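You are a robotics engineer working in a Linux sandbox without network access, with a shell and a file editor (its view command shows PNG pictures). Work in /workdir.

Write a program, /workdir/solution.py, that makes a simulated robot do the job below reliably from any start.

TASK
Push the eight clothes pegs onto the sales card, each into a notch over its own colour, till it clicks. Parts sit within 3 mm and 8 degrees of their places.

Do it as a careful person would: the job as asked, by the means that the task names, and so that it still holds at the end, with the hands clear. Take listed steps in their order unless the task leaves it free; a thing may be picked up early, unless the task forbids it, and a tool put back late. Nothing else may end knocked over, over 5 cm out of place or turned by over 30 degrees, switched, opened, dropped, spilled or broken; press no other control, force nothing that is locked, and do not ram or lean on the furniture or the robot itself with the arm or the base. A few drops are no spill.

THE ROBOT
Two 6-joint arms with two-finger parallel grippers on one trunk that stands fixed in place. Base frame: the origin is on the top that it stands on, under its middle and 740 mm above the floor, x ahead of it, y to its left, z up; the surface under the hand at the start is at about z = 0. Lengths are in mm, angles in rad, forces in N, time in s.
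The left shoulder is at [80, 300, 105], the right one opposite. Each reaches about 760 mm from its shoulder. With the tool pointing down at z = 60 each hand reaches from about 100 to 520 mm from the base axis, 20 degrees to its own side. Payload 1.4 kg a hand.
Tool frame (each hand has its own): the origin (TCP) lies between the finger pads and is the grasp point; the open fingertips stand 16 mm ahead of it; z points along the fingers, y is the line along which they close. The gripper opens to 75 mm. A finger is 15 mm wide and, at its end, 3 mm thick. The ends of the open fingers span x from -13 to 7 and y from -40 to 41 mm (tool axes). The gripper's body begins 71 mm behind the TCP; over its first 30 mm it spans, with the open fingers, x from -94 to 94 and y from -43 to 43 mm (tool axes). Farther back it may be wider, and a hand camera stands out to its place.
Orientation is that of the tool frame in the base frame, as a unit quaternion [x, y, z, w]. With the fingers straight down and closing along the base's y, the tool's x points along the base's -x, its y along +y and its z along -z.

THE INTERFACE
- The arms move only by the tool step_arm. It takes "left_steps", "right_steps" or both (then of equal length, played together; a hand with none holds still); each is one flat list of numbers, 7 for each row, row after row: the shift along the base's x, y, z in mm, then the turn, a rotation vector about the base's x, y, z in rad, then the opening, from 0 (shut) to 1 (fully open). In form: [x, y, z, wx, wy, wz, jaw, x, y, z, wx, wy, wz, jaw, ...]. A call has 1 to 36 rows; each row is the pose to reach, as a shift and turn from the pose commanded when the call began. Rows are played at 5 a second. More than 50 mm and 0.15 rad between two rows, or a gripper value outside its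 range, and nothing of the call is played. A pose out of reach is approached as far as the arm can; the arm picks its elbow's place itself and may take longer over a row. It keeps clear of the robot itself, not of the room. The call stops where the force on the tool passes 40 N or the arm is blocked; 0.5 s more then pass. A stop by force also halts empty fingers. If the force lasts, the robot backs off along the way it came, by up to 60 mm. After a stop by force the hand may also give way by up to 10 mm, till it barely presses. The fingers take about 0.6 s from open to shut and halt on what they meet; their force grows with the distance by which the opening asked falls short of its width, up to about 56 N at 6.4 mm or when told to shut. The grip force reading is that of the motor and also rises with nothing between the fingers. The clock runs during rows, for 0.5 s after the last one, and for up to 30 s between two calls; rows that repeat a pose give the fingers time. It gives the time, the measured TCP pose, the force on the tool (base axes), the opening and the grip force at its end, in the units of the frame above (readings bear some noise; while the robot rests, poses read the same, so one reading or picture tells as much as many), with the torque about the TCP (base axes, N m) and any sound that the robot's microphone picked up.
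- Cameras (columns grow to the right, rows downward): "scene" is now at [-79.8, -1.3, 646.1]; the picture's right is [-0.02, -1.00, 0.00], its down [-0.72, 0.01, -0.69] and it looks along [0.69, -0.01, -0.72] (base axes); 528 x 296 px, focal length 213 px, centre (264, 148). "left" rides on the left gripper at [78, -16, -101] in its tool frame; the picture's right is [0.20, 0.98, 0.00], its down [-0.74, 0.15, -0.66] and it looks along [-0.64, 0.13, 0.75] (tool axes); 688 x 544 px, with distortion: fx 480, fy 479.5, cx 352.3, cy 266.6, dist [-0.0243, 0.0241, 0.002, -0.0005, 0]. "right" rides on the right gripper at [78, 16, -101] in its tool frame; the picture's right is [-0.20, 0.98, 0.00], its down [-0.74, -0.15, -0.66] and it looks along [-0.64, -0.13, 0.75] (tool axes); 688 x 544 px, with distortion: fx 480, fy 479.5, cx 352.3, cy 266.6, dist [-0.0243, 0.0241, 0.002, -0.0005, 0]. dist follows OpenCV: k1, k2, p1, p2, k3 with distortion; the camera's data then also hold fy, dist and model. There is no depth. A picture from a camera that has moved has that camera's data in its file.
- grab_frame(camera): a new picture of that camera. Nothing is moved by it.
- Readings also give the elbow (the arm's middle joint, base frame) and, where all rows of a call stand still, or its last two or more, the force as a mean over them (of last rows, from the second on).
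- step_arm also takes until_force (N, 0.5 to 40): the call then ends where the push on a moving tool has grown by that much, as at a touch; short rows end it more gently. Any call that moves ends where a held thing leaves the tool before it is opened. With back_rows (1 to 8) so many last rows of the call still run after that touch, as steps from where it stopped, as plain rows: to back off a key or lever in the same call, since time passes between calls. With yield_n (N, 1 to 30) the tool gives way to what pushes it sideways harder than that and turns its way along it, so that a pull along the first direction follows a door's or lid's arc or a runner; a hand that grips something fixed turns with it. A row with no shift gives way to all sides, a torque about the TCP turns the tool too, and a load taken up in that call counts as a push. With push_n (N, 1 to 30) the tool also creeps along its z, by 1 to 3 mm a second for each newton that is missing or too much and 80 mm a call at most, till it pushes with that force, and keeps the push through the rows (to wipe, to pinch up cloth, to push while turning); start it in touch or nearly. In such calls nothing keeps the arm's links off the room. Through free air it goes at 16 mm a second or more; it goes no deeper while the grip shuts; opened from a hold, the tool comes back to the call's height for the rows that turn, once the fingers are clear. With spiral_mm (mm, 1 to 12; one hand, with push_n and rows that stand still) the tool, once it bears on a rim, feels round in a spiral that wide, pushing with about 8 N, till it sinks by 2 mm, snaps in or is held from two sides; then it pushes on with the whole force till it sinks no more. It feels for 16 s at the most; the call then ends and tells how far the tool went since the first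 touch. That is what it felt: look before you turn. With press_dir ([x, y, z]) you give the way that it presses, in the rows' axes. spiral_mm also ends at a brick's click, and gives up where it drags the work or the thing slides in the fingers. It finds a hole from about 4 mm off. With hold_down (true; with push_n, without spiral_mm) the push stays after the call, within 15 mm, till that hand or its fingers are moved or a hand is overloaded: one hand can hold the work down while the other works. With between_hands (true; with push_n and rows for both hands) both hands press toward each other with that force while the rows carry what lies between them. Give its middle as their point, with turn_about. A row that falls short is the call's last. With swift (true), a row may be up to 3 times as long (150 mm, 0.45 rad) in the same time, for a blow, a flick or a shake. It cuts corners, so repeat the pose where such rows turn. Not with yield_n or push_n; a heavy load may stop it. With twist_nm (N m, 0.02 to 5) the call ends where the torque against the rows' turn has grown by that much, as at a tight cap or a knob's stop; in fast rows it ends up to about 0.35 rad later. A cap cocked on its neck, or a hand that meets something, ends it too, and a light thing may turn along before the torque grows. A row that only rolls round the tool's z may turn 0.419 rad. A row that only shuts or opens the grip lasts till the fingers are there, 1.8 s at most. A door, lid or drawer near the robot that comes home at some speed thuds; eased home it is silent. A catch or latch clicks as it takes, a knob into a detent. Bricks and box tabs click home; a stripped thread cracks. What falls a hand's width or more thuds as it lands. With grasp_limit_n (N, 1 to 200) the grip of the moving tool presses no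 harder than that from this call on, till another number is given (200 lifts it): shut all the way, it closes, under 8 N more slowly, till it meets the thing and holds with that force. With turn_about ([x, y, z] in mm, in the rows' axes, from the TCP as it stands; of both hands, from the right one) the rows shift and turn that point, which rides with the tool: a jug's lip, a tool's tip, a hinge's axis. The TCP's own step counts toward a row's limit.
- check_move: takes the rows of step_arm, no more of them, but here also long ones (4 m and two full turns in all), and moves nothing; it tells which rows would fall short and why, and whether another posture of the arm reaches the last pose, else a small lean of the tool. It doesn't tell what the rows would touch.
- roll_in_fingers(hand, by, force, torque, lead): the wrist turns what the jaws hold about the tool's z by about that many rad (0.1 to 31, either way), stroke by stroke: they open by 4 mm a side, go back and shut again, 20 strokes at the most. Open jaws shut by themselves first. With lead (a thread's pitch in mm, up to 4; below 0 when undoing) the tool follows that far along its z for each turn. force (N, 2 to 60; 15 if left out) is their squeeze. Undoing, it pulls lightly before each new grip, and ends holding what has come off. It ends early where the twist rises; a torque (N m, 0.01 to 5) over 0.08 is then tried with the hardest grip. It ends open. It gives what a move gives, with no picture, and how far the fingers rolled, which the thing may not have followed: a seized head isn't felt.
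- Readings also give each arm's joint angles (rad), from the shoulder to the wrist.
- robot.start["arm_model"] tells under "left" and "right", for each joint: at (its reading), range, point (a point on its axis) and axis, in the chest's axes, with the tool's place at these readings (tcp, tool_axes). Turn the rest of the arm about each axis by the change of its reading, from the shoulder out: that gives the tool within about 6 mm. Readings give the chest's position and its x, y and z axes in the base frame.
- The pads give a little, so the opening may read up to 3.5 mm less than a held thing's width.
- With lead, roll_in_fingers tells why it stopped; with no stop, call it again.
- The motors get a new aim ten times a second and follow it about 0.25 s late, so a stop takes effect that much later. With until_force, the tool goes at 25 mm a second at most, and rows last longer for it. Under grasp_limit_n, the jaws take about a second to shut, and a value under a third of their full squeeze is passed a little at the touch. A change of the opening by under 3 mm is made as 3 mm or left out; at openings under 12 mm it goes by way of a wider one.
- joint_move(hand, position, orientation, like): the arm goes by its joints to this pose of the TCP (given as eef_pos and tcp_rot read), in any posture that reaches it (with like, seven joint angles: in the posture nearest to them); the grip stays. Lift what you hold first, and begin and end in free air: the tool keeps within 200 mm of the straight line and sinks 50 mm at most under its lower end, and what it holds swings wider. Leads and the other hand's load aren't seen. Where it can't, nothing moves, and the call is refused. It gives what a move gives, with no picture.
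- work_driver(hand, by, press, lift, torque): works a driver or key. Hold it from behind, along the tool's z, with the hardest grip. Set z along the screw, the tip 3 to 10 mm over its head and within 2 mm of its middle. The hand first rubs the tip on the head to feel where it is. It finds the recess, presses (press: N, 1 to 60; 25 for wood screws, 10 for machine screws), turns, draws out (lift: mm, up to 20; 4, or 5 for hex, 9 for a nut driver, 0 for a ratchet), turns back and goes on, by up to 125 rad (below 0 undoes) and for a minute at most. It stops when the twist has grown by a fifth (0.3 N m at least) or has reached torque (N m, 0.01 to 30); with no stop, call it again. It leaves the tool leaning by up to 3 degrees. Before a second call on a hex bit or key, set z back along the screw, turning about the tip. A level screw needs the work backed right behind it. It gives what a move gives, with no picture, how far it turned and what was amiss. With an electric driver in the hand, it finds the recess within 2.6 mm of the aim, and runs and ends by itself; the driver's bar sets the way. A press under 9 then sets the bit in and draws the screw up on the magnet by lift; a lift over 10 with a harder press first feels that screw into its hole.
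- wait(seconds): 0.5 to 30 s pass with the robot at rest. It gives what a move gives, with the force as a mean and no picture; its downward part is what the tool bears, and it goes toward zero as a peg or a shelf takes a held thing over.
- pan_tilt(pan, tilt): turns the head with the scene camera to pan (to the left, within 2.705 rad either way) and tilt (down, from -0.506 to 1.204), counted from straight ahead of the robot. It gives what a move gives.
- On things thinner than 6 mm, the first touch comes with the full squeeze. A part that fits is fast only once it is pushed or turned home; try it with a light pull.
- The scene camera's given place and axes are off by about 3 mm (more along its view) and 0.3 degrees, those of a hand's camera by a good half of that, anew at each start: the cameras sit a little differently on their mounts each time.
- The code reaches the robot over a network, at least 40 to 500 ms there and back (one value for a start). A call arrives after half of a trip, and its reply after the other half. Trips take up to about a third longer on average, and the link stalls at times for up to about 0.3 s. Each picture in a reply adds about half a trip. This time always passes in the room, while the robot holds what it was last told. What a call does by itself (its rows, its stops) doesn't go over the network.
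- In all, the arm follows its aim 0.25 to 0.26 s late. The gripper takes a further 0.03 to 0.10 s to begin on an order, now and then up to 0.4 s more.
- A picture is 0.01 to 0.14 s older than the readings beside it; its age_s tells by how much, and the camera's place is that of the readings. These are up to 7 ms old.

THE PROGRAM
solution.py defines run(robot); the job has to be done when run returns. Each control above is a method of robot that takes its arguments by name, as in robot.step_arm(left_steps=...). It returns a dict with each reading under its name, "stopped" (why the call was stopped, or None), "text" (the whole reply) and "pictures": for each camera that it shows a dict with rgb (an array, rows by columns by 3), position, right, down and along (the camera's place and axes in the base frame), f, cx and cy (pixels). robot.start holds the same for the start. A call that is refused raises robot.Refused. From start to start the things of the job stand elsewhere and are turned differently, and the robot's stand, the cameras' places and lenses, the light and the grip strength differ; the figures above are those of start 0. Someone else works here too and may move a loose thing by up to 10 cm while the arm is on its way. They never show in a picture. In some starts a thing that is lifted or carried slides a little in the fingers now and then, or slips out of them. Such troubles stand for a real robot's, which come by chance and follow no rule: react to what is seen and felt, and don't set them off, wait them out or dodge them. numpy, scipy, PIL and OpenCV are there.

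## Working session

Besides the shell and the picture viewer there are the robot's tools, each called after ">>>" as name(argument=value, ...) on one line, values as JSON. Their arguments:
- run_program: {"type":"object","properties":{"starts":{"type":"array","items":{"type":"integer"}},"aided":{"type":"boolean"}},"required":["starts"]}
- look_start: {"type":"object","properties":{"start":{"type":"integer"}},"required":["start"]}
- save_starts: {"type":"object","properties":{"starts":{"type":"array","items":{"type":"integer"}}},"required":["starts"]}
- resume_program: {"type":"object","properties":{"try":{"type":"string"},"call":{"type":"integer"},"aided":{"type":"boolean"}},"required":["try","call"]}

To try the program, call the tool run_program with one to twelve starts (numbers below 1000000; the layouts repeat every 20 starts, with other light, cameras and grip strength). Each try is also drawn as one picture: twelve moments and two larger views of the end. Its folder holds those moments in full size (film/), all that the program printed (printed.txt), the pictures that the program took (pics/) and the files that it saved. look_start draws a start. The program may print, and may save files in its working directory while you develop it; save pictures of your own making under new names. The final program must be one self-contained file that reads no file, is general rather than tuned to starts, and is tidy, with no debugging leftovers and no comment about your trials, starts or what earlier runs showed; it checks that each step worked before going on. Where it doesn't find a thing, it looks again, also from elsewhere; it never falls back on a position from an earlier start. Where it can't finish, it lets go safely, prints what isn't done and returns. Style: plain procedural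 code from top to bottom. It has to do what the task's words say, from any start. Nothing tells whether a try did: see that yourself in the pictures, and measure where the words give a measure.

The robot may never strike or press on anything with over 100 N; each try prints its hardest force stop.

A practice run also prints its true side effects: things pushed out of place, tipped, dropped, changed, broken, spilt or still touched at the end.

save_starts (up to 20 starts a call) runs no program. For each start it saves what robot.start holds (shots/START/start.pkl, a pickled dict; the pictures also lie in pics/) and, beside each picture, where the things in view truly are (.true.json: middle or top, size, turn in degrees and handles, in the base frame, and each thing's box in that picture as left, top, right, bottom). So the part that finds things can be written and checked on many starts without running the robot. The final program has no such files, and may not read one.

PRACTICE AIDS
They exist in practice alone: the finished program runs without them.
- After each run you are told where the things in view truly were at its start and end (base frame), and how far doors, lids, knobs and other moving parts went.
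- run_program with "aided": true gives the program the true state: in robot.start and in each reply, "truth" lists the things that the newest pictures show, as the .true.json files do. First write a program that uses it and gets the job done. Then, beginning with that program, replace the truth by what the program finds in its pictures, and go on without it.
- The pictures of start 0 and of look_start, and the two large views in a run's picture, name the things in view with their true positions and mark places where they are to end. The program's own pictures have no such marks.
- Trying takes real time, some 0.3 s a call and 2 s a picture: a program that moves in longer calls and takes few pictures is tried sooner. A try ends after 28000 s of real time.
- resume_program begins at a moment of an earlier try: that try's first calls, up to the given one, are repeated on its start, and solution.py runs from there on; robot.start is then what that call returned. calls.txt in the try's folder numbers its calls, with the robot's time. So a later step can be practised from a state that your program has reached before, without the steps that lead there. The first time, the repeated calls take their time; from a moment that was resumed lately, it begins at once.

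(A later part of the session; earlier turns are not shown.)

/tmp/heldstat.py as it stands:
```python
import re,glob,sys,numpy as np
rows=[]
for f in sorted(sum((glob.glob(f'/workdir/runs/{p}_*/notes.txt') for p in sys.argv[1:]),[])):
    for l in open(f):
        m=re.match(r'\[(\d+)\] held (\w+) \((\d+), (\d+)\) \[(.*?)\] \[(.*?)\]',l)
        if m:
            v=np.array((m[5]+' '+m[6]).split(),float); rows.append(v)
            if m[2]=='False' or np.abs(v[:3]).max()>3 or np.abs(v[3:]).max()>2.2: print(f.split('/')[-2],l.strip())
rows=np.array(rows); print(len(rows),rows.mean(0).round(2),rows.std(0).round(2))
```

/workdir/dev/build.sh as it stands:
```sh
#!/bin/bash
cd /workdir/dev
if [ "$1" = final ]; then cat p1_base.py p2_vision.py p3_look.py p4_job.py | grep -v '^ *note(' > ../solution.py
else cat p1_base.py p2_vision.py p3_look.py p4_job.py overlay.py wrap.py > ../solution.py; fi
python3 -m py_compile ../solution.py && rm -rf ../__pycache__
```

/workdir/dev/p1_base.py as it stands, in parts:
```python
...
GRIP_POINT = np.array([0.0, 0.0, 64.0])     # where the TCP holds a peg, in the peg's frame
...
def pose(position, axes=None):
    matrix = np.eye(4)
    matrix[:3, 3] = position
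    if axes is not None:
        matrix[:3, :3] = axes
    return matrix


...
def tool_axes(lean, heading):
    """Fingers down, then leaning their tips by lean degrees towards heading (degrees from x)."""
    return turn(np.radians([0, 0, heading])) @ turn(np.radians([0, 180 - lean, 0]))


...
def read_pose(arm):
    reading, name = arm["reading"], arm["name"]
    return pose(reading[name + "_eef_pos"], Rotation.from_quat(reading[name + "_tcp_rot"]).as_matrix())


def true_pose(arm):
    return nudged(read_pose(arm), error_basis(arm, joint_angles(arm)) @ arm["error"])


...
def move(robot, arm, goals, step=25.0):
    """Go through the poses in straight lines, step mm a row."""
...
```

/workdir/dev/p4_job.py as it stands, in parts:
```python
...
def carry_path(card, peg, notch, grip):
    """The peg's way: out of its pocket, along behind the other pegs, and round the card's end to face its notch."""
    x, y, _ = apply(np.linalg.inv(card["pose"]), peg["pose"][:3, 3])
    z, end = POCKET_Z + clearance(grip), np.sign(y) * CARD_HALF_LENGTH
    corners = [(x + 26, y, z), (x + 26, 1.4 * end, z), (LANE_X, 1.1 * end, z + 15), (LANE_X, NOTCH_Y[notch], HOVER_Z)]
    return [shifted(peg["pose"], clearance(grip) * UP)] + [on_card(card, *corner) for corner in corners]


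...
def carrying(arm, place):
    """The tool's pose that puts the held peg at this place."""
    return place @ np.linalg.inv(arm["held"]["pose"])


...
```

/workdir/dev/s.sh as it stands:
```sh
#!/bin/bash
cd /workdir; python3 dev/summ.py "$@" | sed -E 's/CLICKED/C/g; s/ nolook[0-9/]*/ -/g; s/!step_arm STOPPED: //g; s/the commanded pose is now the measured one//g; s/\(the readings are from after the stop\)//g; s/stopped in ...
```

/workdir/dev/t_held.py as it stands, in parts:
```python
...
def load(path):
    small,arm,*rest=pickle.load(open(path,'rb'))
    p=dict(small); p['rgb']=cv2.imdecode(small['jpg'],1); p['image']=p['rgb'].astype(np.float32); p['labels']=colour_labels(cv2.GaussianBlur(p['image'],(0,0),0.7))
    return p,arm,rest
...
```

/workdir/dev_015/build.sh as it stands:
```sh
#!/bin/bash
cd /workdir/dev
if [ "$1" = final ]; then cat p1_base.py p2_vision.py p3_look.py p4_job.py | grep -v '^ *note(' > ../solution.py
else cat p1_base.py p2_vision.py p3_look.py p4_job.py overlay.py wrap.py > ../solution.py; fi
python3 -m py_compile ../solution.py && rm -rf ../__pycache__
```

>>> run_program(starts=[72,73,74,75,76,77,78,79,82,89,90,94])

```text
start 72: the program ran to its end; ended at 510 s after 294 calls; force stops 1, the hardest at 44 N; side effects: none; picture: runs/024_start72/film.png
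truly, at the start (base frame, mm): clothes peg middle [290.0, 184.0, 42.0], turned -90.0 degrees; clothes peg middle [290.0, -242.0, 42.0], turned -90.0 degrees; clothes peg middle [290.0, 268.0, 42.0], turned -90.0 degrees; clothes peg middle [290.0, -368.0, 42.0], turned -90.0 degrees; clothes peg middle [290.0, 226.0, 42.0], turned -90.0 degrees; clothes peg middle [290.0, 142.0, 42.0], turned -90.0 degrees; clothes peg middle [290.0, -326.0, 42.0], turned -90.0 degrees; clothes peg middle [290.0, -284.0, 42.0], turned -90.0 degrees; sales card middle [310.0, -50.0, 55.0], turned -90.0 degrees; leaflet middle [604.0, -47.0, 133.0], turned -94.0 degrees; sales card carton middle [680.0, -570.0, 70.0], turned -93.0 degrees
truly, at the end (base frame, mm): clothes peg middle [308.0, 44.0, 97.0], turned -90.0 degrees; clothes peg middle [308.0, -118.0, 97.0], turned -90.0 degrees; clothes peg middle [308.0, -90.0, 97.0], turned -90.0 degrees; clothes peg middle [308.0, -64.0, 97.0], turned -89.0 degrees; clothes peg middle [308.0, -37.0, 97.0], turned -90.0 degrees; clothes peg middle [308.0, -10.0, 97.0], turned -90.0 degrees; clothes peg middle [308.0, 17.0, 97.0], turned -90.0 degrees; clothes peg middle [308.0, -145.0, 97.0], turned -90.0 degrees
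All eight pegs have clicked home.

start 73: the program ran to its end; ended at 432 s after 315 calls; force stops 0; side effects: none; picture: runs/024_start73/film.png
truly, at the start (base frame, mm): clothes peg middle [290.0, 184.0, 42.0], turned -90.0 degrees; clothes peg middle [290.0, -242.0, 42.0], turned -90.0 degrees; clothes peg middle [290.0, 268.0, 42.0], turned -90.0 degrees; clothes peg middle [290.0, -368.0, 42.0], turned -90.0 degrees; clothes peg middle [290.0, 226.0, 42.0], turned -90.0 degrees; clothes peg middle [290.0, 142.0, 42.0], turned -90.0 degrees; clothes peg middle [290.0, -326.0, 42.0], turned -90.0 degrees; clothes peg middle [290.0, -284.0, 42.0], turned -90.0 degrees; sales card middle [310.0, -50.0, 55.0], turned -90.0 degrees; leaflet middle [540.0, 43.0, 133.0], turned -101.0 degrees; sales card carton middle [680.0, -570.0, 70.0], turned -93.0 degrees
truly, at the end (base frame, mm): clothes peg middle [312.0, 44.0, 97.0], turned -90.0 degrees; clothes peg middle [312.0, -117.0, 97.0], turned -90.0 degrees; clothes peg middle [312.0, -91.0, 97.0], turned -90.0 degrees; clothes peg middle [312.0, -64.0, 97.0], turned -88.0 degrees; clothes peg middle [312.0, -36.0, 97.0], turned -91.0 degrees; clothes peg middle [312.0, -10.0, 97.0], turned -91.0 degrees; clothes peg middle [312.0, 17.0, 97.0], turned -90.0 degrees; clothes peg middle [312.0, -144.0, 97.0], turned -89.0 degrees
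All eight pegs have clicked home.

start 74: the program ran to its end; ended at 556 s after 326 calls; force stops 0; side effects: none; picture: runs/024_start74/film.png
truly, at the start (base frame, mm): clothes peg middle [240.0, 134.0, 42.0], turned -90.0 degrees; clothes peg middle [240.0, -292.0, 42.0], turned -90.0 degrees; clothes peg middle [240.0, 218.0, 42.0], turned -90.0 degrees; clothes peg middle [240.0, 176.0, 42.0], turned -90.0 degrees; clothes peg middle [240.0, 92.0, 42.0], turned -90.0 degrees; clothes peg middle [240.0, -376.0, 42.0], turned -90.0 degrees; clothes peg middle [240.0, -334.0, 42.0], turned -90.0 degrees; leaflet middle [515.0, -131.0, 133.0], turned -93.0 degrees; sales card middle [260.0, -100.0, 55.0], turned -90.0 degrees; sales card carton middle [630.0, -620.0, 70.0], turned -93.0 degrees
truly, at the end (base frame, mm): clothes peg middle [260.0, -6.0, 97.0], turned -91.0 degrees; clothes peg middle [260.0, -32.0, 97.0], turned -91.0 degrees; clothes peg middle [260.0, -59.0, 97.0], turned -90.0 degrees; clothes peg middle [260.0, -113.0, 97.0], turned -90.0 degrees; clothes peg middle [260.0, -86.0, 97.0], turned -89.0 degrees; clothes peg middle [260.0, -140.0, 97.0], turned -90.0 degrees; clothes peg middle [260.0, -168.0, 97.0], turned -90.0 degrees; clothes peg middle [260.0, -194.0, 97.0], turned -91.0 degrees; sales card carton middle [630.0, -620.0, 70.0], turned -93.0 degrees
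All eight pegs have clicked home.

start 75: the program ran to its end; ended at 626 s after 337 calls; force stops 0; side effects: none; picture: runs/024_start75/film.png
truly, at the start (base frame, mm): clothes peg middle [290.0, 134.0, 42.0], turned -90.0 degrees; clothes peg middle [290.0, -292.0, 42.0], turned -90.0 degrees; clothes peg middle [290.0, 218.0, 42.0], turned -90.0 degrees; clothes peg middle [290.0, 176.0, 42.0], turned -90.0 degrees; clothes peg middle [290.0, 92.0, 42.0], turned -90.0 degrees; clothes peg middle [290.0, -376.0, 42.0], turned -90.0 degrees; clothes peg middle [290.0, -334.0, 42.0], turned -90.0 degrees; leaflet middle [567.0, -169.0, 133.0], turned -109.0 degrees; sales card middle [310.0, -100.0, 55.0], turned -90.0 degrees; sales card carton middle [680.0, -620.0, 70.0], turned -93.0 degrees
truly, at the end (base frame, mm): clothes peg middle [309.0, -5.0, 97.0], turned -90.0 degrees; clothes peg middle [309.0, -167.0, 97.0], turned -89.0 degrees; clothes peg middle [309.0, -58.0, 98.0], turned -90.0 degrees; clothes peg middle [309.0, -112.0, 97.0], turned -90.0 degrees; clothes peg middle [309.0, -86.0, 97.0], turned -90.0 degrees; clothes peg middle [309.0, -140.0, 97.0], turned -89.0 degrees; clothes peg middle [309.0, -32.0, 97.0], turned -90.0 degrees; clothes peg middle [309.0, -194.0, 97.0], turned -90.0 degrees
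All eight pegs have clicked home.

start 76: the program ran to its end; ended at 474 s after 288 calls; force stops 0; side effects: none; picture: runs/024_start76/film.png
truly, at the start (base frame, mm): clothes peg middle [240.0, 284.0, 42.0], turned -90.0 degrees; clothes peg middle [240.0, -142.0, 42.0], turned -90.0 degrees; clothes peg middle [240.0, 368.0, 42.0], turned -90.0 degrees; clothes peg middle [240.0, -268.0, 42.0], turned -90.0 degrees; clothes peg middle [240.0, 326.0, 42.0], turned -90.0 degrees; clothes peg middle [240.0, 242.0, 42.0], turned -90.0 degrees; clothes peg middle [240.0, -226.0, 42.0], turned -90.0 degrees; clothes peg middle [240.0, -184.0, 42.0], turned -90.0 degrees; leaflet middle [514.0, 58.0, 133.0], turned -91.0 degrees; sales card middle [260.0, 50.0, 55.0], turned -90.0 degrees; sales card carton middle [630.0, -470.0, 70.0], turned -93.0 degrees
truly, at the end (base frame, mm): clothes peg middle [262.0, 145.0, 97.0], turned -90.0 degrees; clothes peg middle [262.0, -18.0, 97.0], turned -90.0 degrees; clothes peg middle [262.0, 91.0, 97.0], turned -91.0 degrees; clothes peg middle [263.0, 38.0, 97.0], turned -90.0 degrees; clothes peg middle [262.0, 64.0, 97.0], turned -90.0 degrees; clothes peg middle [262.0, 10.0, 97.0], turned -90.0 degrees; clothes peg middle [262.0, 119.0, 97.0], turned -91.0 degrees; clothes peg middle [262.0, -43.0, 97.0], turned -90.0 degrees; sales card carton middle [630.0, -470.0, 70.0], turned -93.0 degrees
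All eight pegs have clicked home.

start 77: the program ran to its end; ended at 580 s after 315 calls; force stops 0; side effects: none; picture: runs/024_start77/film.png
truly, at the start (base frame, mm): clothes peg middle [290.0, 134.0, 42.0], turned -90.0 degrees; clothes peg middle [290.0, -292.0, 42.0], turned -90.0 degrees; clothes peg middle [290.0, 218.0, 42.0], turned -90.0 degrees; clothes peg middle [290.0, 176.0, 42.0], turned -90.0 degrees; clothes peg middle [290.0, 92.0, 42.0], turned -90.0 degrees; clothes peg middle [290.0, -376.0, 42.0], turned -90.0 degrees; clothes peg middle [290.0, -334.0, 42.0], turned -90.0 degrees; leaflet middle [542.0, -151.0, 133.0], turned -95.0 degrees; sales card middle [310.0, -100.0, 55.0], turned -90.0 degrees; sales card carton middle [680.0, -620.0, 70.0], turned -93.0 degrees
truly, at the end (base frame, mm): clothes peg middle [308.0, -5.0, 97.0], turned -90.0 degrees; clothes peg middle [308.0, -168.0, 97.0], turned -90.0 degrees; clothes peg middle [308.0, -59.0, 97.0], turned -90.0 degrees; clothes peg middle [307.0, -113.0, 97.0], turned -90.0 degrees; clothes peg middle [308.0, -86.0, 97.0], turned -90.0 degrees; clothes peg middle [308.0, -141.0, 97.0], turned -89.0 degrees; clothes peg middle [308.0, -32.0, 97.0], turned -90.0 degrees; clothes peg middle [308.0, -194.0, 97.0], turned -90.0 degrees
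All eight pegs have clicked home.

start 78: the program ran to its end; ended at 442 s after 299 calls; force stops 0; side effects: none; picture: runs/024_start78/film.png
truly, at the start (base frame, mm): clothes peg middle [240.0, 134.0, 42.0], turned -90.0 degrees; clothes peg middle [240.0, -292.0, 42.0], turned -90.0 degrees; clothes peg middle [240.0, 218.0, 42.0], turned -90.0 degrees; clothes peg middle [240.0, 176.0, 42.0], turned -90.0 degrees; clothes peg middle [240.0, 92.0, 42.0], turned -90.0 degrees; clothes peg middle [240.0, -334.0, 42.0], turned -90.0 degrees; sales card middle [260.0, -100.0, 55.0], turned -90.0 degrees; leaflet middle [498.0, -44.0, 133.0], turned -80.0 degrees; sales card carton middle [630.0, -620.0, 70.0], turned -93.0 degrees
truly, at the end (base frame, mm): clothes peg middle [262.0, -5.0, 97.0], turned -90.0 degrees; clothes peg middle [262.0, -34.0, 97.0], turned -91.0 degrees; clothes peg middle [262.0, -59.0, 97.0], turned -90.0 degrees; clothes peg middle [262.0, -114.0, 97.0], turned -90.0 degrees; clothes peg middle [262.0, -87.0, 97.0], turned -89.0 degrees; clothes peg middle [262.0, -141.0, 98.0], turned -89.0 degrees; clothes peg middle [262.0, -169.0, 97.0], turned -90.0 degrees; clothes peg middle [262.0, -195.0, 97.0], turned -91.0 degrees; sales card carton middle [630.0, -620.0, 70.0], turned -93.0 degrees
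All eight pegs have clicked home.

start 79: the program ran to its end; ended at 441 s after 297 calls; force stops 0; side effects: none; picture: runs/024_start79/film.png
truly, at the start (base frame, mm): clothes peg middle [290.0, 184.0, 42.0], turned -90.0 degrees; clothes peg middle [290.0, -242.0, 42.0], turned -90.0 degrees; clothes peg middle [290.0, 268.0, 42.0], turned -90.0 degrees; clothes peg middle [290.0, -368.0, 42.0], turned -90.0 degrees; clothes peg middle [290.0, 226.0, 42.0], turned -90.0 degrees; clothes peg middle [290.0, 142.0, 42.0], turned -90.0 degrees; clothes peg middle [290.0, -326.0, 42.0], turned -90.0 degrees; clothes peg middle [290.0, -284.0, 42.0], turned -90.0 degrees; sales card middle [310.0, -50.0, 55.0], turned -90.0 degrees; leaflet middle [618.0, -54.0, 133.0], turned -104.0 degrees; sales card carton middle [680.0, -570.0, 70.0], turned -93.0 degrees
truly, at the end (base frame, mm): clothes peg middle [311.0, 45.0, 97.0], turned -90.0 degrees; clothes peg middle [311.0, 16.0, 97.0], turned -89.0 degrees; clothes peg middle [311.0, -91.0, 97.0], turned -90.0 degrees; clothes peg middle [311.0, -64.0, 97.0], turned -89.0 degrees; clothes peg middle [311.0, -36.0, 97.0], turned -90.0 degrees; clothes peg middle [311.0, -10.0, 97.0], turned -91.0 degrees; clothes peg middle [311.0, -119.0, 97.0], turned -90.0 degrees; clothes peg middle [311.0, -145.0, 97.0], turned -90.0 degrees
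All eight pegs have clicked home.

start 82: the program ran to its end; ended at 465 s after 324 calls; force stops 0; side effects: none; picture: runs/024_start82/film.png
truly, at the start (base frame, mm): clothes peg middle [190.0, 134.0, 42.0], turned -90.0 degrees; clothes peg middle [190.0, -292.0, 42.0], turned -90.0 degrees; clothes peg middle [190.0, 218.0, 42.0], turned -90.0 degrees; clothes peg middle [190.0, 176.0, 42.0], turned -90.0 degrees; clothes peg middle [190.0, 92.0, 42.0], turned -90.0 degrees; clothes peg middle [190.0, -376.0, 42.0], turned -90.0 degrees; clothes peg middle [190.0, -334.0, 42.0], turned -90.0 degrees; leaflet middle [403.0, -240.0, 133.0], turned -81.0 degrees; sales card middle [210.0, -100.0, 55.0], turned -90.0 degrees; sales card carton middle [580.0, -620.0, 70.0], turned -93.0 degrees
truly, at the end (base frame, mm): clothes peg middle [210.0, -194.0, 97.0], turned -90.0 degrees; clothes peg middle [210.0, -167.0, 97.0], turned -91.0 degrees; clothes peg middle [210.0, -59.0, 98.0], turned -91.0 degrees; clothes peg middle [210.0, -113.0, 97.0], turned -90.0 degrees; clothes peg middle [210.0, -86.0, 97.0], turned -91.0 degrees; clothes peg middle [210.0, -140.0, 97.0], turned -90.0 degrees; clothes peg middle [210.0, -33.0, 97.0], turned -90.0 degrees; clothes peg middle [210.0, -5.0, 97.0], turned -90.0 degrees; leaflet middle [403.0, -240.0, 133.0], turned -81.0 degrees; sales card carton middle [580.0, -620.0, 70.0], turned -93.0 degrees
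All eight pegs have clicked home.

start 89: the program ran to its end; ended at 482 s after 299 calls; force stops 0; side effects: none; picture: runs/024_start89/film.png
truly, at the start (base frame, mm): clothes peg middle [190.0, 134.0, 42.0], turned -90.0 degrees; clothes peg middle [190.0, -292.0, 42.0], turned -90.0 degrees; clothes peg middle [190.0, 218.0, 42.0], turned -90.0 degrees; clothes peg middle [190.0, 176.0, 42.0], turned -90.0 degrees; clothes peg middle [190.0, 92.0, 42.0], turned -90.0 degrees; clothes peg middle [190.0, -376.0, 42.0], turned -90.0 degrees; clothes peg middle [190.0, -334.0, 42.0], turned -90.0 degrees; leaflet middle [492.0, 7.0, 133.0], turned -78.0 degrees; sales card carton middle [580.0, -620.0, 70.0], turned -93.0 degrees; sales card middle [210.0, -100.0, 55.0], turned -90.0 degrees
truly, at the end (base frame, mm): clothes peg middle [212.0, -195.0, 97.0], turned -90.0 degrees; clothes peg middle [212.0, -167.0, 97.0], turned -91.0 degrees; clothes peg middle [212.0, -61.0, 98.0], turned -90.0 degrees; clothes peg middle [212.0, -115.0, 97.0], turned -89.0 degrees; clothes peg middle [212.0, -86.0, 97.0], turned -90.0 degrees; clothes peg middle [212.0, -142.0, 98.0], turned -90.0 degrees; clothes peg middle [212.0, -34.0, 97.0], turned -90.0 degrees; clothes peg middle [212.0, -5.0, 97.0], turned -90.0 degrees; sales card carton middle [580.0, -620.0, 70.0], turned -93.0 degrees
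All eight pegs have clicked home.

start 90: the program ran to its end; ended at 621 s after 341 calls; force stops 0; side effects: none; picture: runs/024_start90/film.png
truly, at the start (base frame, mm): clothes peg middle [290.0, 84.0, 42.0], turned -90.0 degrees; clothes peg middle [290.0, -342.0, 42.0], turned -90.0 degrees; clothes peg middle [290.0, 168.0, 42.0], turned -90.0 degrees; clothes peg middle [290.0, 126.0, 42.0], turned -90.0 degrees; clothes peg middle [290.0, 42.0, 42.0], turned -90.0 degrees; clothes peg middle [290.0, -384.0, 42.0], turned -90.0 degrees; sales card middle [310.0, -150.0, 55.0], turned -90.0 degrees; leaflet middle [588.0, -141.0, 133.0], turned -82.0 degrees
truly, at the end (base frame, mm): clothes peg middle [309.0, -55.0, 97.0], turned -90.0 degrees; clothes peg middle [310.0, -219.0, 97.0], turned -89.0 degrees; clothes peg middle [309.0, -110.0, 97.0], turned -90.0 degrees; clothes peg middle [309.0, -163.0, 98.0], turned -89.0 degrees; clothes peg middle [309.0, -137.0, 97.0], turned -90.0 degrees; clothes peg middle [310.0, -192.0, 97.0], turned -89.0 degrees; clothes peg middle [309.0, -82.0, 98.0], turned -90.0 degrees; clothes peg middle [310.0, -245.0, 97.0], turned -90.0 degrees; sales card middle [310.0, -150.0, 55.0], turned -90.0 degrees
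All eight pegs have clicked home.

start 94: the program ran to its end; ended at 483 s after 307 calls; force stops 0; side effects: none; picture: runs/024_start94/film.png
truly, at the start (base frame, mm): clothes peg middle [240.0, 134.0, 42.0], turned -90.0 degrees; clothes peg middle [240.0, -292.0, 42.0], turned -90.0 degrees; clothes peg middle [240.0, 218.0, 42.0], turned -90.0 degrees; clothes peg middle [240.0, 176.0, 42.0], turned -90.0 degrees; clothes peg middle [240.0, 92.0, 42.0], turned -90.0 degrees; clothes peg middle [240.0, -334.0, 42.0], turned -90.0 degrees; leaflet middle [515.0, -131.0, 133.0], turned -93.0 degrees; sales card middle [260.0, -100.0, 55.0], turned -90.0 degrees; sales card carton middle [630.0, -620.0, 70.0], turned -93.0 degrees
truly, at the end (base frame, mm): clothes peg middle [260.0, -6.0, 97.0], turned -90.0 degrees; clothes peg middle [260.0, -32.0, 97.0], turned -90.0 degrees; clothes peg middle [260.0, -59.0, 97.0], turned -91.0 degrees; clothes peg middle [260.0, -114.0, 97.0], turned -90.0 degrees; clothes peg middle [260.0, -86.0, 97.0], turned -90.0 degrees; clothes peg middle [260.0, -141.0, 97.0], turned -90.0 degrees; clothes peg middle [260.0, -168.0, 97.0], turned -90.0 degrees; clothes peg middle [260.0, -194.0, 97.0], turned -91.0 degrees; sales card carton middle [630.0, -620.0, 70.0], turned -93.0 degrees
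All eight pegs have clicked home.
```

```bash
cd /workdir; for s in 72 73 74 75 76 77 78 79 82 89 90 94; do W=600 dev/s.sh runs/024_start$s | grep -E "MISS|STUCK|FAIL|clamp|shoulder|F4" | sed "s/^/$s /"; done; python3 /tmp/heldstat.py 024; ls start0 start0/pics; python3 -c "
import json;d=json.load(open('/workdir/shots/0/pics/000_scene.true.json'));print(d.keys());[print(t) for t in d['things'][8:]]"
```

```text
72 [115] 6r A18  x=1 F44 C n16 L27.1/24.62 (-3.,-67.1,60.) s39/39
75 [6] 0l A22  x=1 STUCK n17 L26.4/26.27 (-0.4,96.8,69.5) * slide -1.0882843706510386 C n14 L31.1/32.33 (0.3,93.6,56.1) s32/41
024_start75 [118] held True (71, 71) [-0.2  0.9 -0.3] [ 1.3  2.3 -0.1]
024_start82 [214] held True (76, 99) [-1.2  2.5  0.4] [ 2.7  0.2 -1.5]
164 [ 0.02  0.4   0.05  0.39  0.11 -0.29] [0.46 0.59 0.38 0.69 0.93 0.52]
start0:
pics

start0/pics:
000_left.json
000_left.png
000_right.json
000_right.png
000_scene.json
000_scene.png
dict_keys(['time_s', 'things'])
{'name': 'leaflet', 'centre': [538.0, -126.0, 133.0], 'size': [420.0, 193.0, 265.0], 'yaw': -82.0, 'tilt': 0, 'foot_top_z': [0.0, 265.0], 'box': [233, 79, 350, 172]}
{'name': 'sales card carton', 'centre': [630.0, -520.0, 70.0], 'size': [220.0, 150.0, 140.0], 'yaw': -93.0, 'tilt': 0, 'foot_top_z': [0.0, 140.0], 'box': [354, 101, 392, 144]}
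{'name': 'sales card', 'centre': [260.0, 0.0, 55.0], 'size': [224.0, 2.0, 98.0], 'yaw': -90.0, 'tilt': 0, 'foot_top_z': [6.0, 104.0], 'box': [223, 191, 299, 206]}
```

View /workdir/start0/pics/000_scene.png

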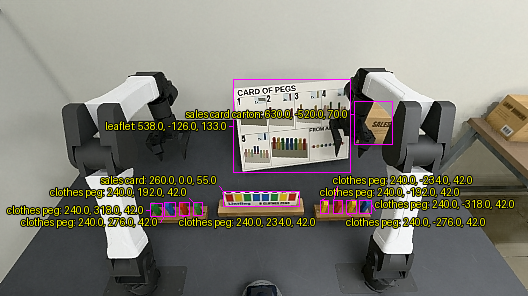

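```bash
cd /workdir; python3 - <<'EOF'
import cv2, glob, numpy as np, json
r='/workdir/runs/021_start22/'
hs=sorted(f for f in glob.glob(r+'pics/*right.png') if 262<int(f[-13:-10])<281); print(hs)
h=[cv2.resize(cv2.imread(f)[::-1,::-1],(560,443)) for f in hs[-4:]]
while len(h)<4: h.append(h[0]*0)
cv2.imwrite('/tmp/g.png',np.vstack([np.hstack(h[:2]),np.hstack(h[2:])]))
EOF
```

```text
[]Traceback (most recent call last):
  File "<stdin>", line 5, in <module>
IndexError: list index out of range
```

View /tmp/g.png

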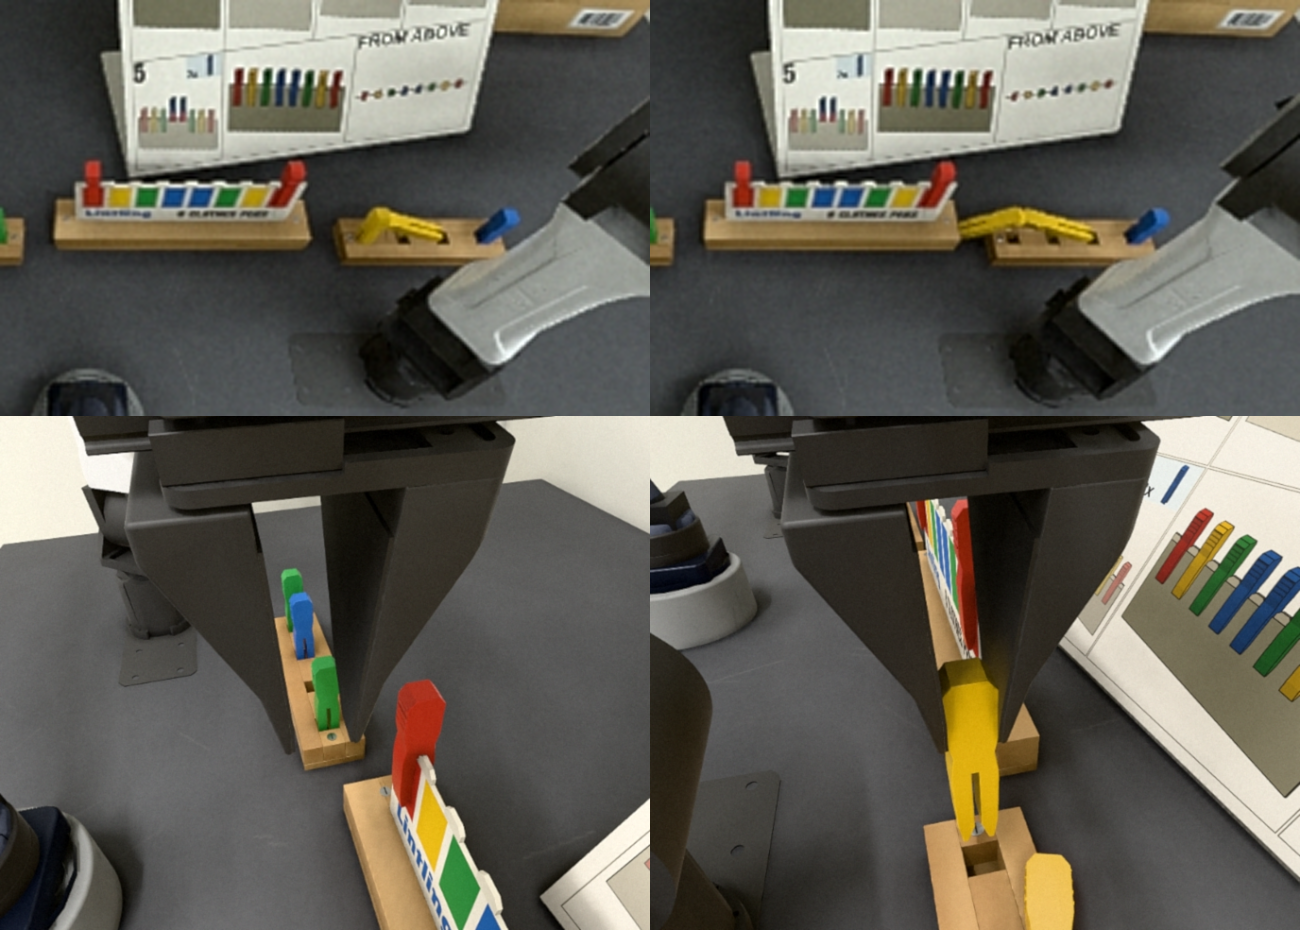

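```bash
cd /workdir; cp solution.py /tmp/solution_024.py; cp -r dev dev_024; cat > solution.py <<'EOF'
import numpy as np
def run(robot):
    print(robot.start["time_s"], robot.start["right_grip_width"], robot.start["right_eef_pos"])
    for k in range(10):
        s = 1 if k % 2 == 0 else -1
        rows = [v for i in range(1, 9) for v in (s * 5 * i, -s * 5 * i, s * 12 * i, 0, 0, 0, 0)]
        r = robot.step_arm(right_steps=rows)
        print(r["time_s"], r["right_grip_width"], r["right_eef_pos"], r["stopped"], r.get("heard"))
        if r["stopped"]: break
EOF
```

```text
(no output)
```

>>> resume_program(try="021_start22", call=263)

```text
start 22: the program ran to its end; ended at 454 s after 2 calls; force stops 1, the hardest at 41 N; side effects: yellow peg is still touched; picture: runs/025_start22/film.png
truly, at the start (base frame, mm): clothes peg middle [190.0, 134.0, 42.0], turned -90.0 degrees; clothes peg middle [190.0, -292.0, 42.0], turned -90.0 degrees; clothes peg middle [190.0, 218.0, 42.0], turned -90.0 degrees; clothes peg middle [190.0, 176.0, 42.0], turned -90.0 degrees; clothes peg middle [190.0, 92.0, 42.0], turned -90.0 degrees; clothes peg middle [190.0, -376.0, 42.0], turned -90.0 degrees; clothes peg middle [190.0, -334.0, 42.0], turned -90.0 degrees; leaflet middle [403.0, -240.0, 133.0], turned -81.0 degrees; sales card middle [210.0, -100.0, 55.0], turned -90.0 degrees; sales card carton middle [580.0, -620.0, 70.0], turned -93.0 degrees
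truly, at the end (base frame, mm): clothes peg middle [210.0, -195.0, 97.0], turned -90.0 degrees; clothes peg middle [169.0, -283.0, 58.0], turned -91.0 degrees; clothes peg middle [202.0, -337.0, 28.0], turned 14.0 degrees; clothes peg middle [210.0, -5.0, 97.0], turned -90.0 degrees; sales card middle [210.0, -100.0, 55.0], turned -90.0 degrees; leaflet middle [403.0, -240.0, 133.0], turned -81.0 degrees
449.5 15.1 [187.3, -296.7, 110.0]
450.9 15.1 [201.8, -310.8, 142.2] None None
453.5 15.1 [168.2, -286.1, 87.0] stopped in row 8 (right hand): the force on the tool passed its limit at 41 N (the readings are from after the stop); the commanded pose is now the measured one None
```

```bash
cd /workdir; cp /tmp/solution_024.py solution.py
```

```text
(no output)
```

```bash
cd /workdir; cat > /tmp/rows.py <<'EOF'
import pickle, numpy as np, sys
src=''.join(open(f'/workdir/dev/{p}.py').read() for p in ('p1_base','p2_vision','p3_look','p4_job'))
def note(*a): print(*a)
exec(src)
np.set_printoptions(precision=1,suppress=True,linewidth=200)
d=pickle.load(open('/workdir/runs/021_start22/in_263_held.pkl','rb'))
arm=d[1]; arm.setdefault('clicked',False)
l=pickle.load(open('/workdir/runs/021_start22/in_258_look.pkl','rb'))
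card=l[3][0]; peg=l[2][0]
print(peg['pose'][:3,3], card['pose'][:3,3], (true_pose(arm)@arm['held']['pose'])[:3,3], read_pose(arm)[:3,3])
grip=pose(GRIP_POINT,tool_axes(10,90))
class R:
    class Refused(Exception): pass
    def step_arm(self,**k):
        rows=np.array(k['right_steps']).reshape(-1,7); print(rows); pickle.dump(rows,open('/tmp/rows.pkl','wb')); sys.exit()
lifted,*rest=carry_path(card,peg,1,grip)
print([p[:3,3] for p in rest])
move(R(),arm,[carrying(arm,p) for p in rest])
EOF
python3 /tmp/rows.py
```

```text
[ 191.9 -306.7    6.1] [212.5 -98.4  -0. ] [ 191.2 -305.7   44.5] [ 187.3 -296.6  109.9]
[array([ 218.5, -306.8,   45.9]), array([ 218.5, -255.2,   45.9]), array([ 168.3, -221.6,   61.6]), array([169. , -30.9, 110.6])]
[[ 13.6  -0.7   0.8   0.   -0.    0.    0. ]
 [ 27.2  -1.5   1.7   0.   -0.    0.    0. ]
 [ 26.8  23.5   1.7   0.   -0.    0.    0. ]
 [ 26.5  48.5   1.7   0.   -0.    0.    0. ]
 [  9.7  58.9   6.9   0.    0.    0.    0. ]
 [ -7.1  69.2  12.    0.    0.    0.    0. ]
 [-23.9  79.6  17.2   0.    0.    0.    0. ]
 [-23.9 103.1  23.5   0.    0.    0.    0. ]
 [-23.9 126.6  29.8   0.    0.    0.    0. ]
 [-23.9 150.1  36.1   0.    0.    0.    0. ]
 [-23.9 173.7  42.4   0.    0.    0.    0. ]
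 [-23.9 197.2  48.7   0.    0.    0.    0. ]
 [-23.9 220.7  55.    0.    0.    0.    0. ]
 [-23.9 244.2  61.3   0.    0.    0.    0. ]
 [-23.8 267.7  67.6  -0.    0.    0.    0. ]
 [-23.8 267.7  67.6  -0.    0.    0.    0. ]]
```

```bash
cd /workdir; python3 - <<'EOF'
import pickle
rows=pickle.load(open('/tmp/rows.pkl','rb'))
rows[:,1]-=20*(rows[:,1]>20)
rows[:,2]+=15
open('/workdir/solution.py','w').write(f'''
def run(robot):
    r = robot.step_arm(right_steps={rows.round(4).ravel().tolist()})
    print(r["time_s"], r["right_grip_width"], r["right_eef_pos"], r["stopped"], r.get("heard"), r["text"][-300:])
''')
EOF
```

```text
(no output)
```

>>> resume_program(try="021_start22", call=263)

```text
start 22: the program ran to its end; ended at 454 s after 1 calls; force stops 0; side effects: yellow peg is still touched; picture: runs/026_start22/film.png
truly, at the start (base frame, mm): clothes peg middle [190.0, 134.0, 42.0], turned -90.0 degrees; clothes peg middle [190.0, -292.0, 42.0], turned -90.0 degrees; clothes peg middle [190.0, 218.0, 42.0], turned -90.0 degrees; clothes peg middle [190.0, 176.0, 42.0], turned -90.0 degrees; clothes peg middle [190.0, 92.0, 42.0], turned -90.0 degrees; clothes peg middle [190.0, -376.0, 42.0], turned -90.0 degrees; clothes peg middle [190.0, -334.0, 42.0], turned -90.0 degrees; leaflet middle [403.0, -240.0, 133.0], turned -81.0 degrees; sales card middle [210.0, -100.0, 55.0], turned -90.0 degrees; sales card carton middle [580.0, -620.0, 70.0], turned -93.0 degrees
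truly, at the end (base frame, mm): clothes peg middle [210.0, -195.0, 97.0], turned -90.0 degrees; clothes peg middle [164.0, -49.0, 161.0], turned -90.0 degrees; clothes peg middle [190.0, 218.0, 42.0], turned -90.0 degrees; clothes peg middle [190.0, 176.0, 42.0], turned -90.0 degrees; clothes peg middle [210.0, -5.0, 97.0], turned -90.0 degrees; sales card middle [210.0, -100.0, 55.0], turned -90.0 degrees; leaflet middle [403.0, -240.0, 133.0], turned -81.0 degrees
453.5 15.1 [163.8, -48.5, 192.5] None None 2
right_joint angles: [1.192, 0.023, 0.0, 1.515, 1.422, 1.496, -0.374]
right_elbow: [70.1, -276.0, 369.1]
right joints allow a turn about the tool's z of: [2.618, -1.745]
chest position: [0.2, -0.1, 104.9]
chest axes: [[1.0, 0.0, 0.0], [0.0, 1.0, 0.0], [0.0, 0.0, 1.0]]
head pan, tilt: [0.002, 0.552]
```

```bash
cd /workdir; python3 - <<'EOF'
import pickle
rows=pickle.load(open('/tmp/rows.pkl','rb'))
open('/workdir/solution.py','w').write(f'''
def run(robot):
    r = robot.step_arm(right_steps={rows.round(4).ravel().tolist()})
    print(r["time_s"], r["right_grip_width"], r["right_eef_pos"], r["stopped"], r.get("heard"), r["right_force"])
''')
EOF
```

```text
(no output)
```

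>>> resume_program(try="021_start22", call=263)

```text
start 22: the program ran to its end; ended at 454 s after 1 calls; force stops 0; side effects: yellow peg is still touched; picture: runs/027_start22/film.png
truly, at the start (base frame, mm): clothes peg middle [190.0, 134.0, 42.0], turned -90.0 degrees; clothes peg middle [190.0, -292.0, 42.0], turned -90.0 degrees; clothes peg middle [190.0, 218.0, 42.0], turned -90.0 degrees; clothes peg middle [190.0, 176.0, 42.0], turned -90.0 degrees; clothes peg middle [190.0, 92.0, 42.0], turned -90.0 degrees; clothes peg middle [190.0, -376.0, 42.0], turned -90.0 degrees; clothes peg middle [190.0, -334.0, 42.0], turned -90.0 degrees; leaflet middle [403.0, -240.0, 133.0], turned -81.0 degrees; sales card middle [210.0, -100.0, 55.0], turned -90.0 degrees; sales card carton middle [580.0, -620.0, 70.0], turned -93.0 degrees
truly, at the end (base frame, mm): clothes peg middle [163.0, -30.0, 146.0], turned -90.0 degrees; clothes peg middle [190.0, 218.0, 42.0], turned -90.0 degrees; clothes peg middle [190.0, 176.0, 42.0], turned -90.0 degrees; clothes peg middle [210.0, -5.0, 97.0], turned -90.0 degrees; sales card middle [210.0, -100.0, 55.0], turned -90.0 degrees; leaflet middle [403.0, -240.0, 133.0], turned -81.0 degrees
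453.5 15.1 [163.5, -28.9, 177.9] None None [-0.2, -1.4, -0.9]
```

```bash
cd /workdir; cp /tmp/solution_024.py solution.py
```

```text
(no output)
```

```bash
cd /workdir; grep -A7 "^def carry_path" dev_018/p4_job.py; ls runs/021_start22 | grep -v "^in_\|^ov_"; for r in 021_start22 021_start34; do ls runs/$r/*.py 2>/dev/null; done; grep -h "unload clicked" runs/02[234]*/notes.txt | sed -E 's/.*clicked \[ *([^]]*)\].*/\1/' | awk '{print int($3+0.5)}' | sort -n | uniq -c | tr '\n' ';'
```

```text
def carry_path(card, peg, notch, grip):
    """The peg's way: out of its pocket, along behind the other pegs, and round the card's end to face its notch."""
    x, y, _ = apply(np.linalg.inv(card["pose"]), peg["pose"][:3, 3])
    z, end = POCKET_Z + clearance(grip), np.sign(y) * CARD_HALF_LENGTH
    corners = [(x + 26, y, z), (x + 26, 1.4 * end, z), (LANE_X, 1.1 * end, z + 15), (LANE_X, NOTCH_Y[notch], HOVER_Z)]
    return [shifted(peg["pose"], clearance(grip) * UP)] + [on_card(card, *corner) for corner in corners]


calls.txt
film
film.png
notes.txt
pics
printed.txt
solution.py
runs/021_start22/solution.py
runs/021_start34/solution.py
      1 56;      1 58;     19 59;     48 60;     89 61;     45 62;     35 63;     19 64;      8 65;      4 66;      1 67;
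```

```bash
cd /workdir; dev/build.sh final; wc solution.py; grep -n "note\|DEV\|pickle\|open(" solution.py; python3 -m pyflakes solution.py 2>&1 | head; awk 'length>120' solution.py; python3 - <<'EOF'
import ast,re
s=open('/workdir/solution.py').read(); t=ast.parse(s)
for n in t.body:
    names=[n.name] if isinstance(n,(ast.FunctionDef,ast.ClassDef)) else [x.id for x in ast.walk(n) if isinstance(x,ast.Name) and isinstance(x.ctx,ast.Store)]
    for name in names:
        if len(re.findall(r'\b'+name+r'\b',s))<2: print('unused',name)
    if isinstance(n,ast.FunctionDef):
        st={x.id for x in ast.walk(n) if isinstance(x,ast.Name) and isinstance(x.ctx,ast.Store)}|{a.arg for a in n.args.args}
        ld={x.id for x in ast.walk(n) if isinstance(x,ast.Name) and isinstance(x.ctx,ast.Load)}
        if st-ld-{'_'}: print(n.name,st-ld-{'_'})
EOF
```

```text
  975  5989 47030 solution.py
590:def in_the_open(arm, scene):
605:    if not in_the_open(arm, scene):
python3.13: No module named pyflakes
unused run
```

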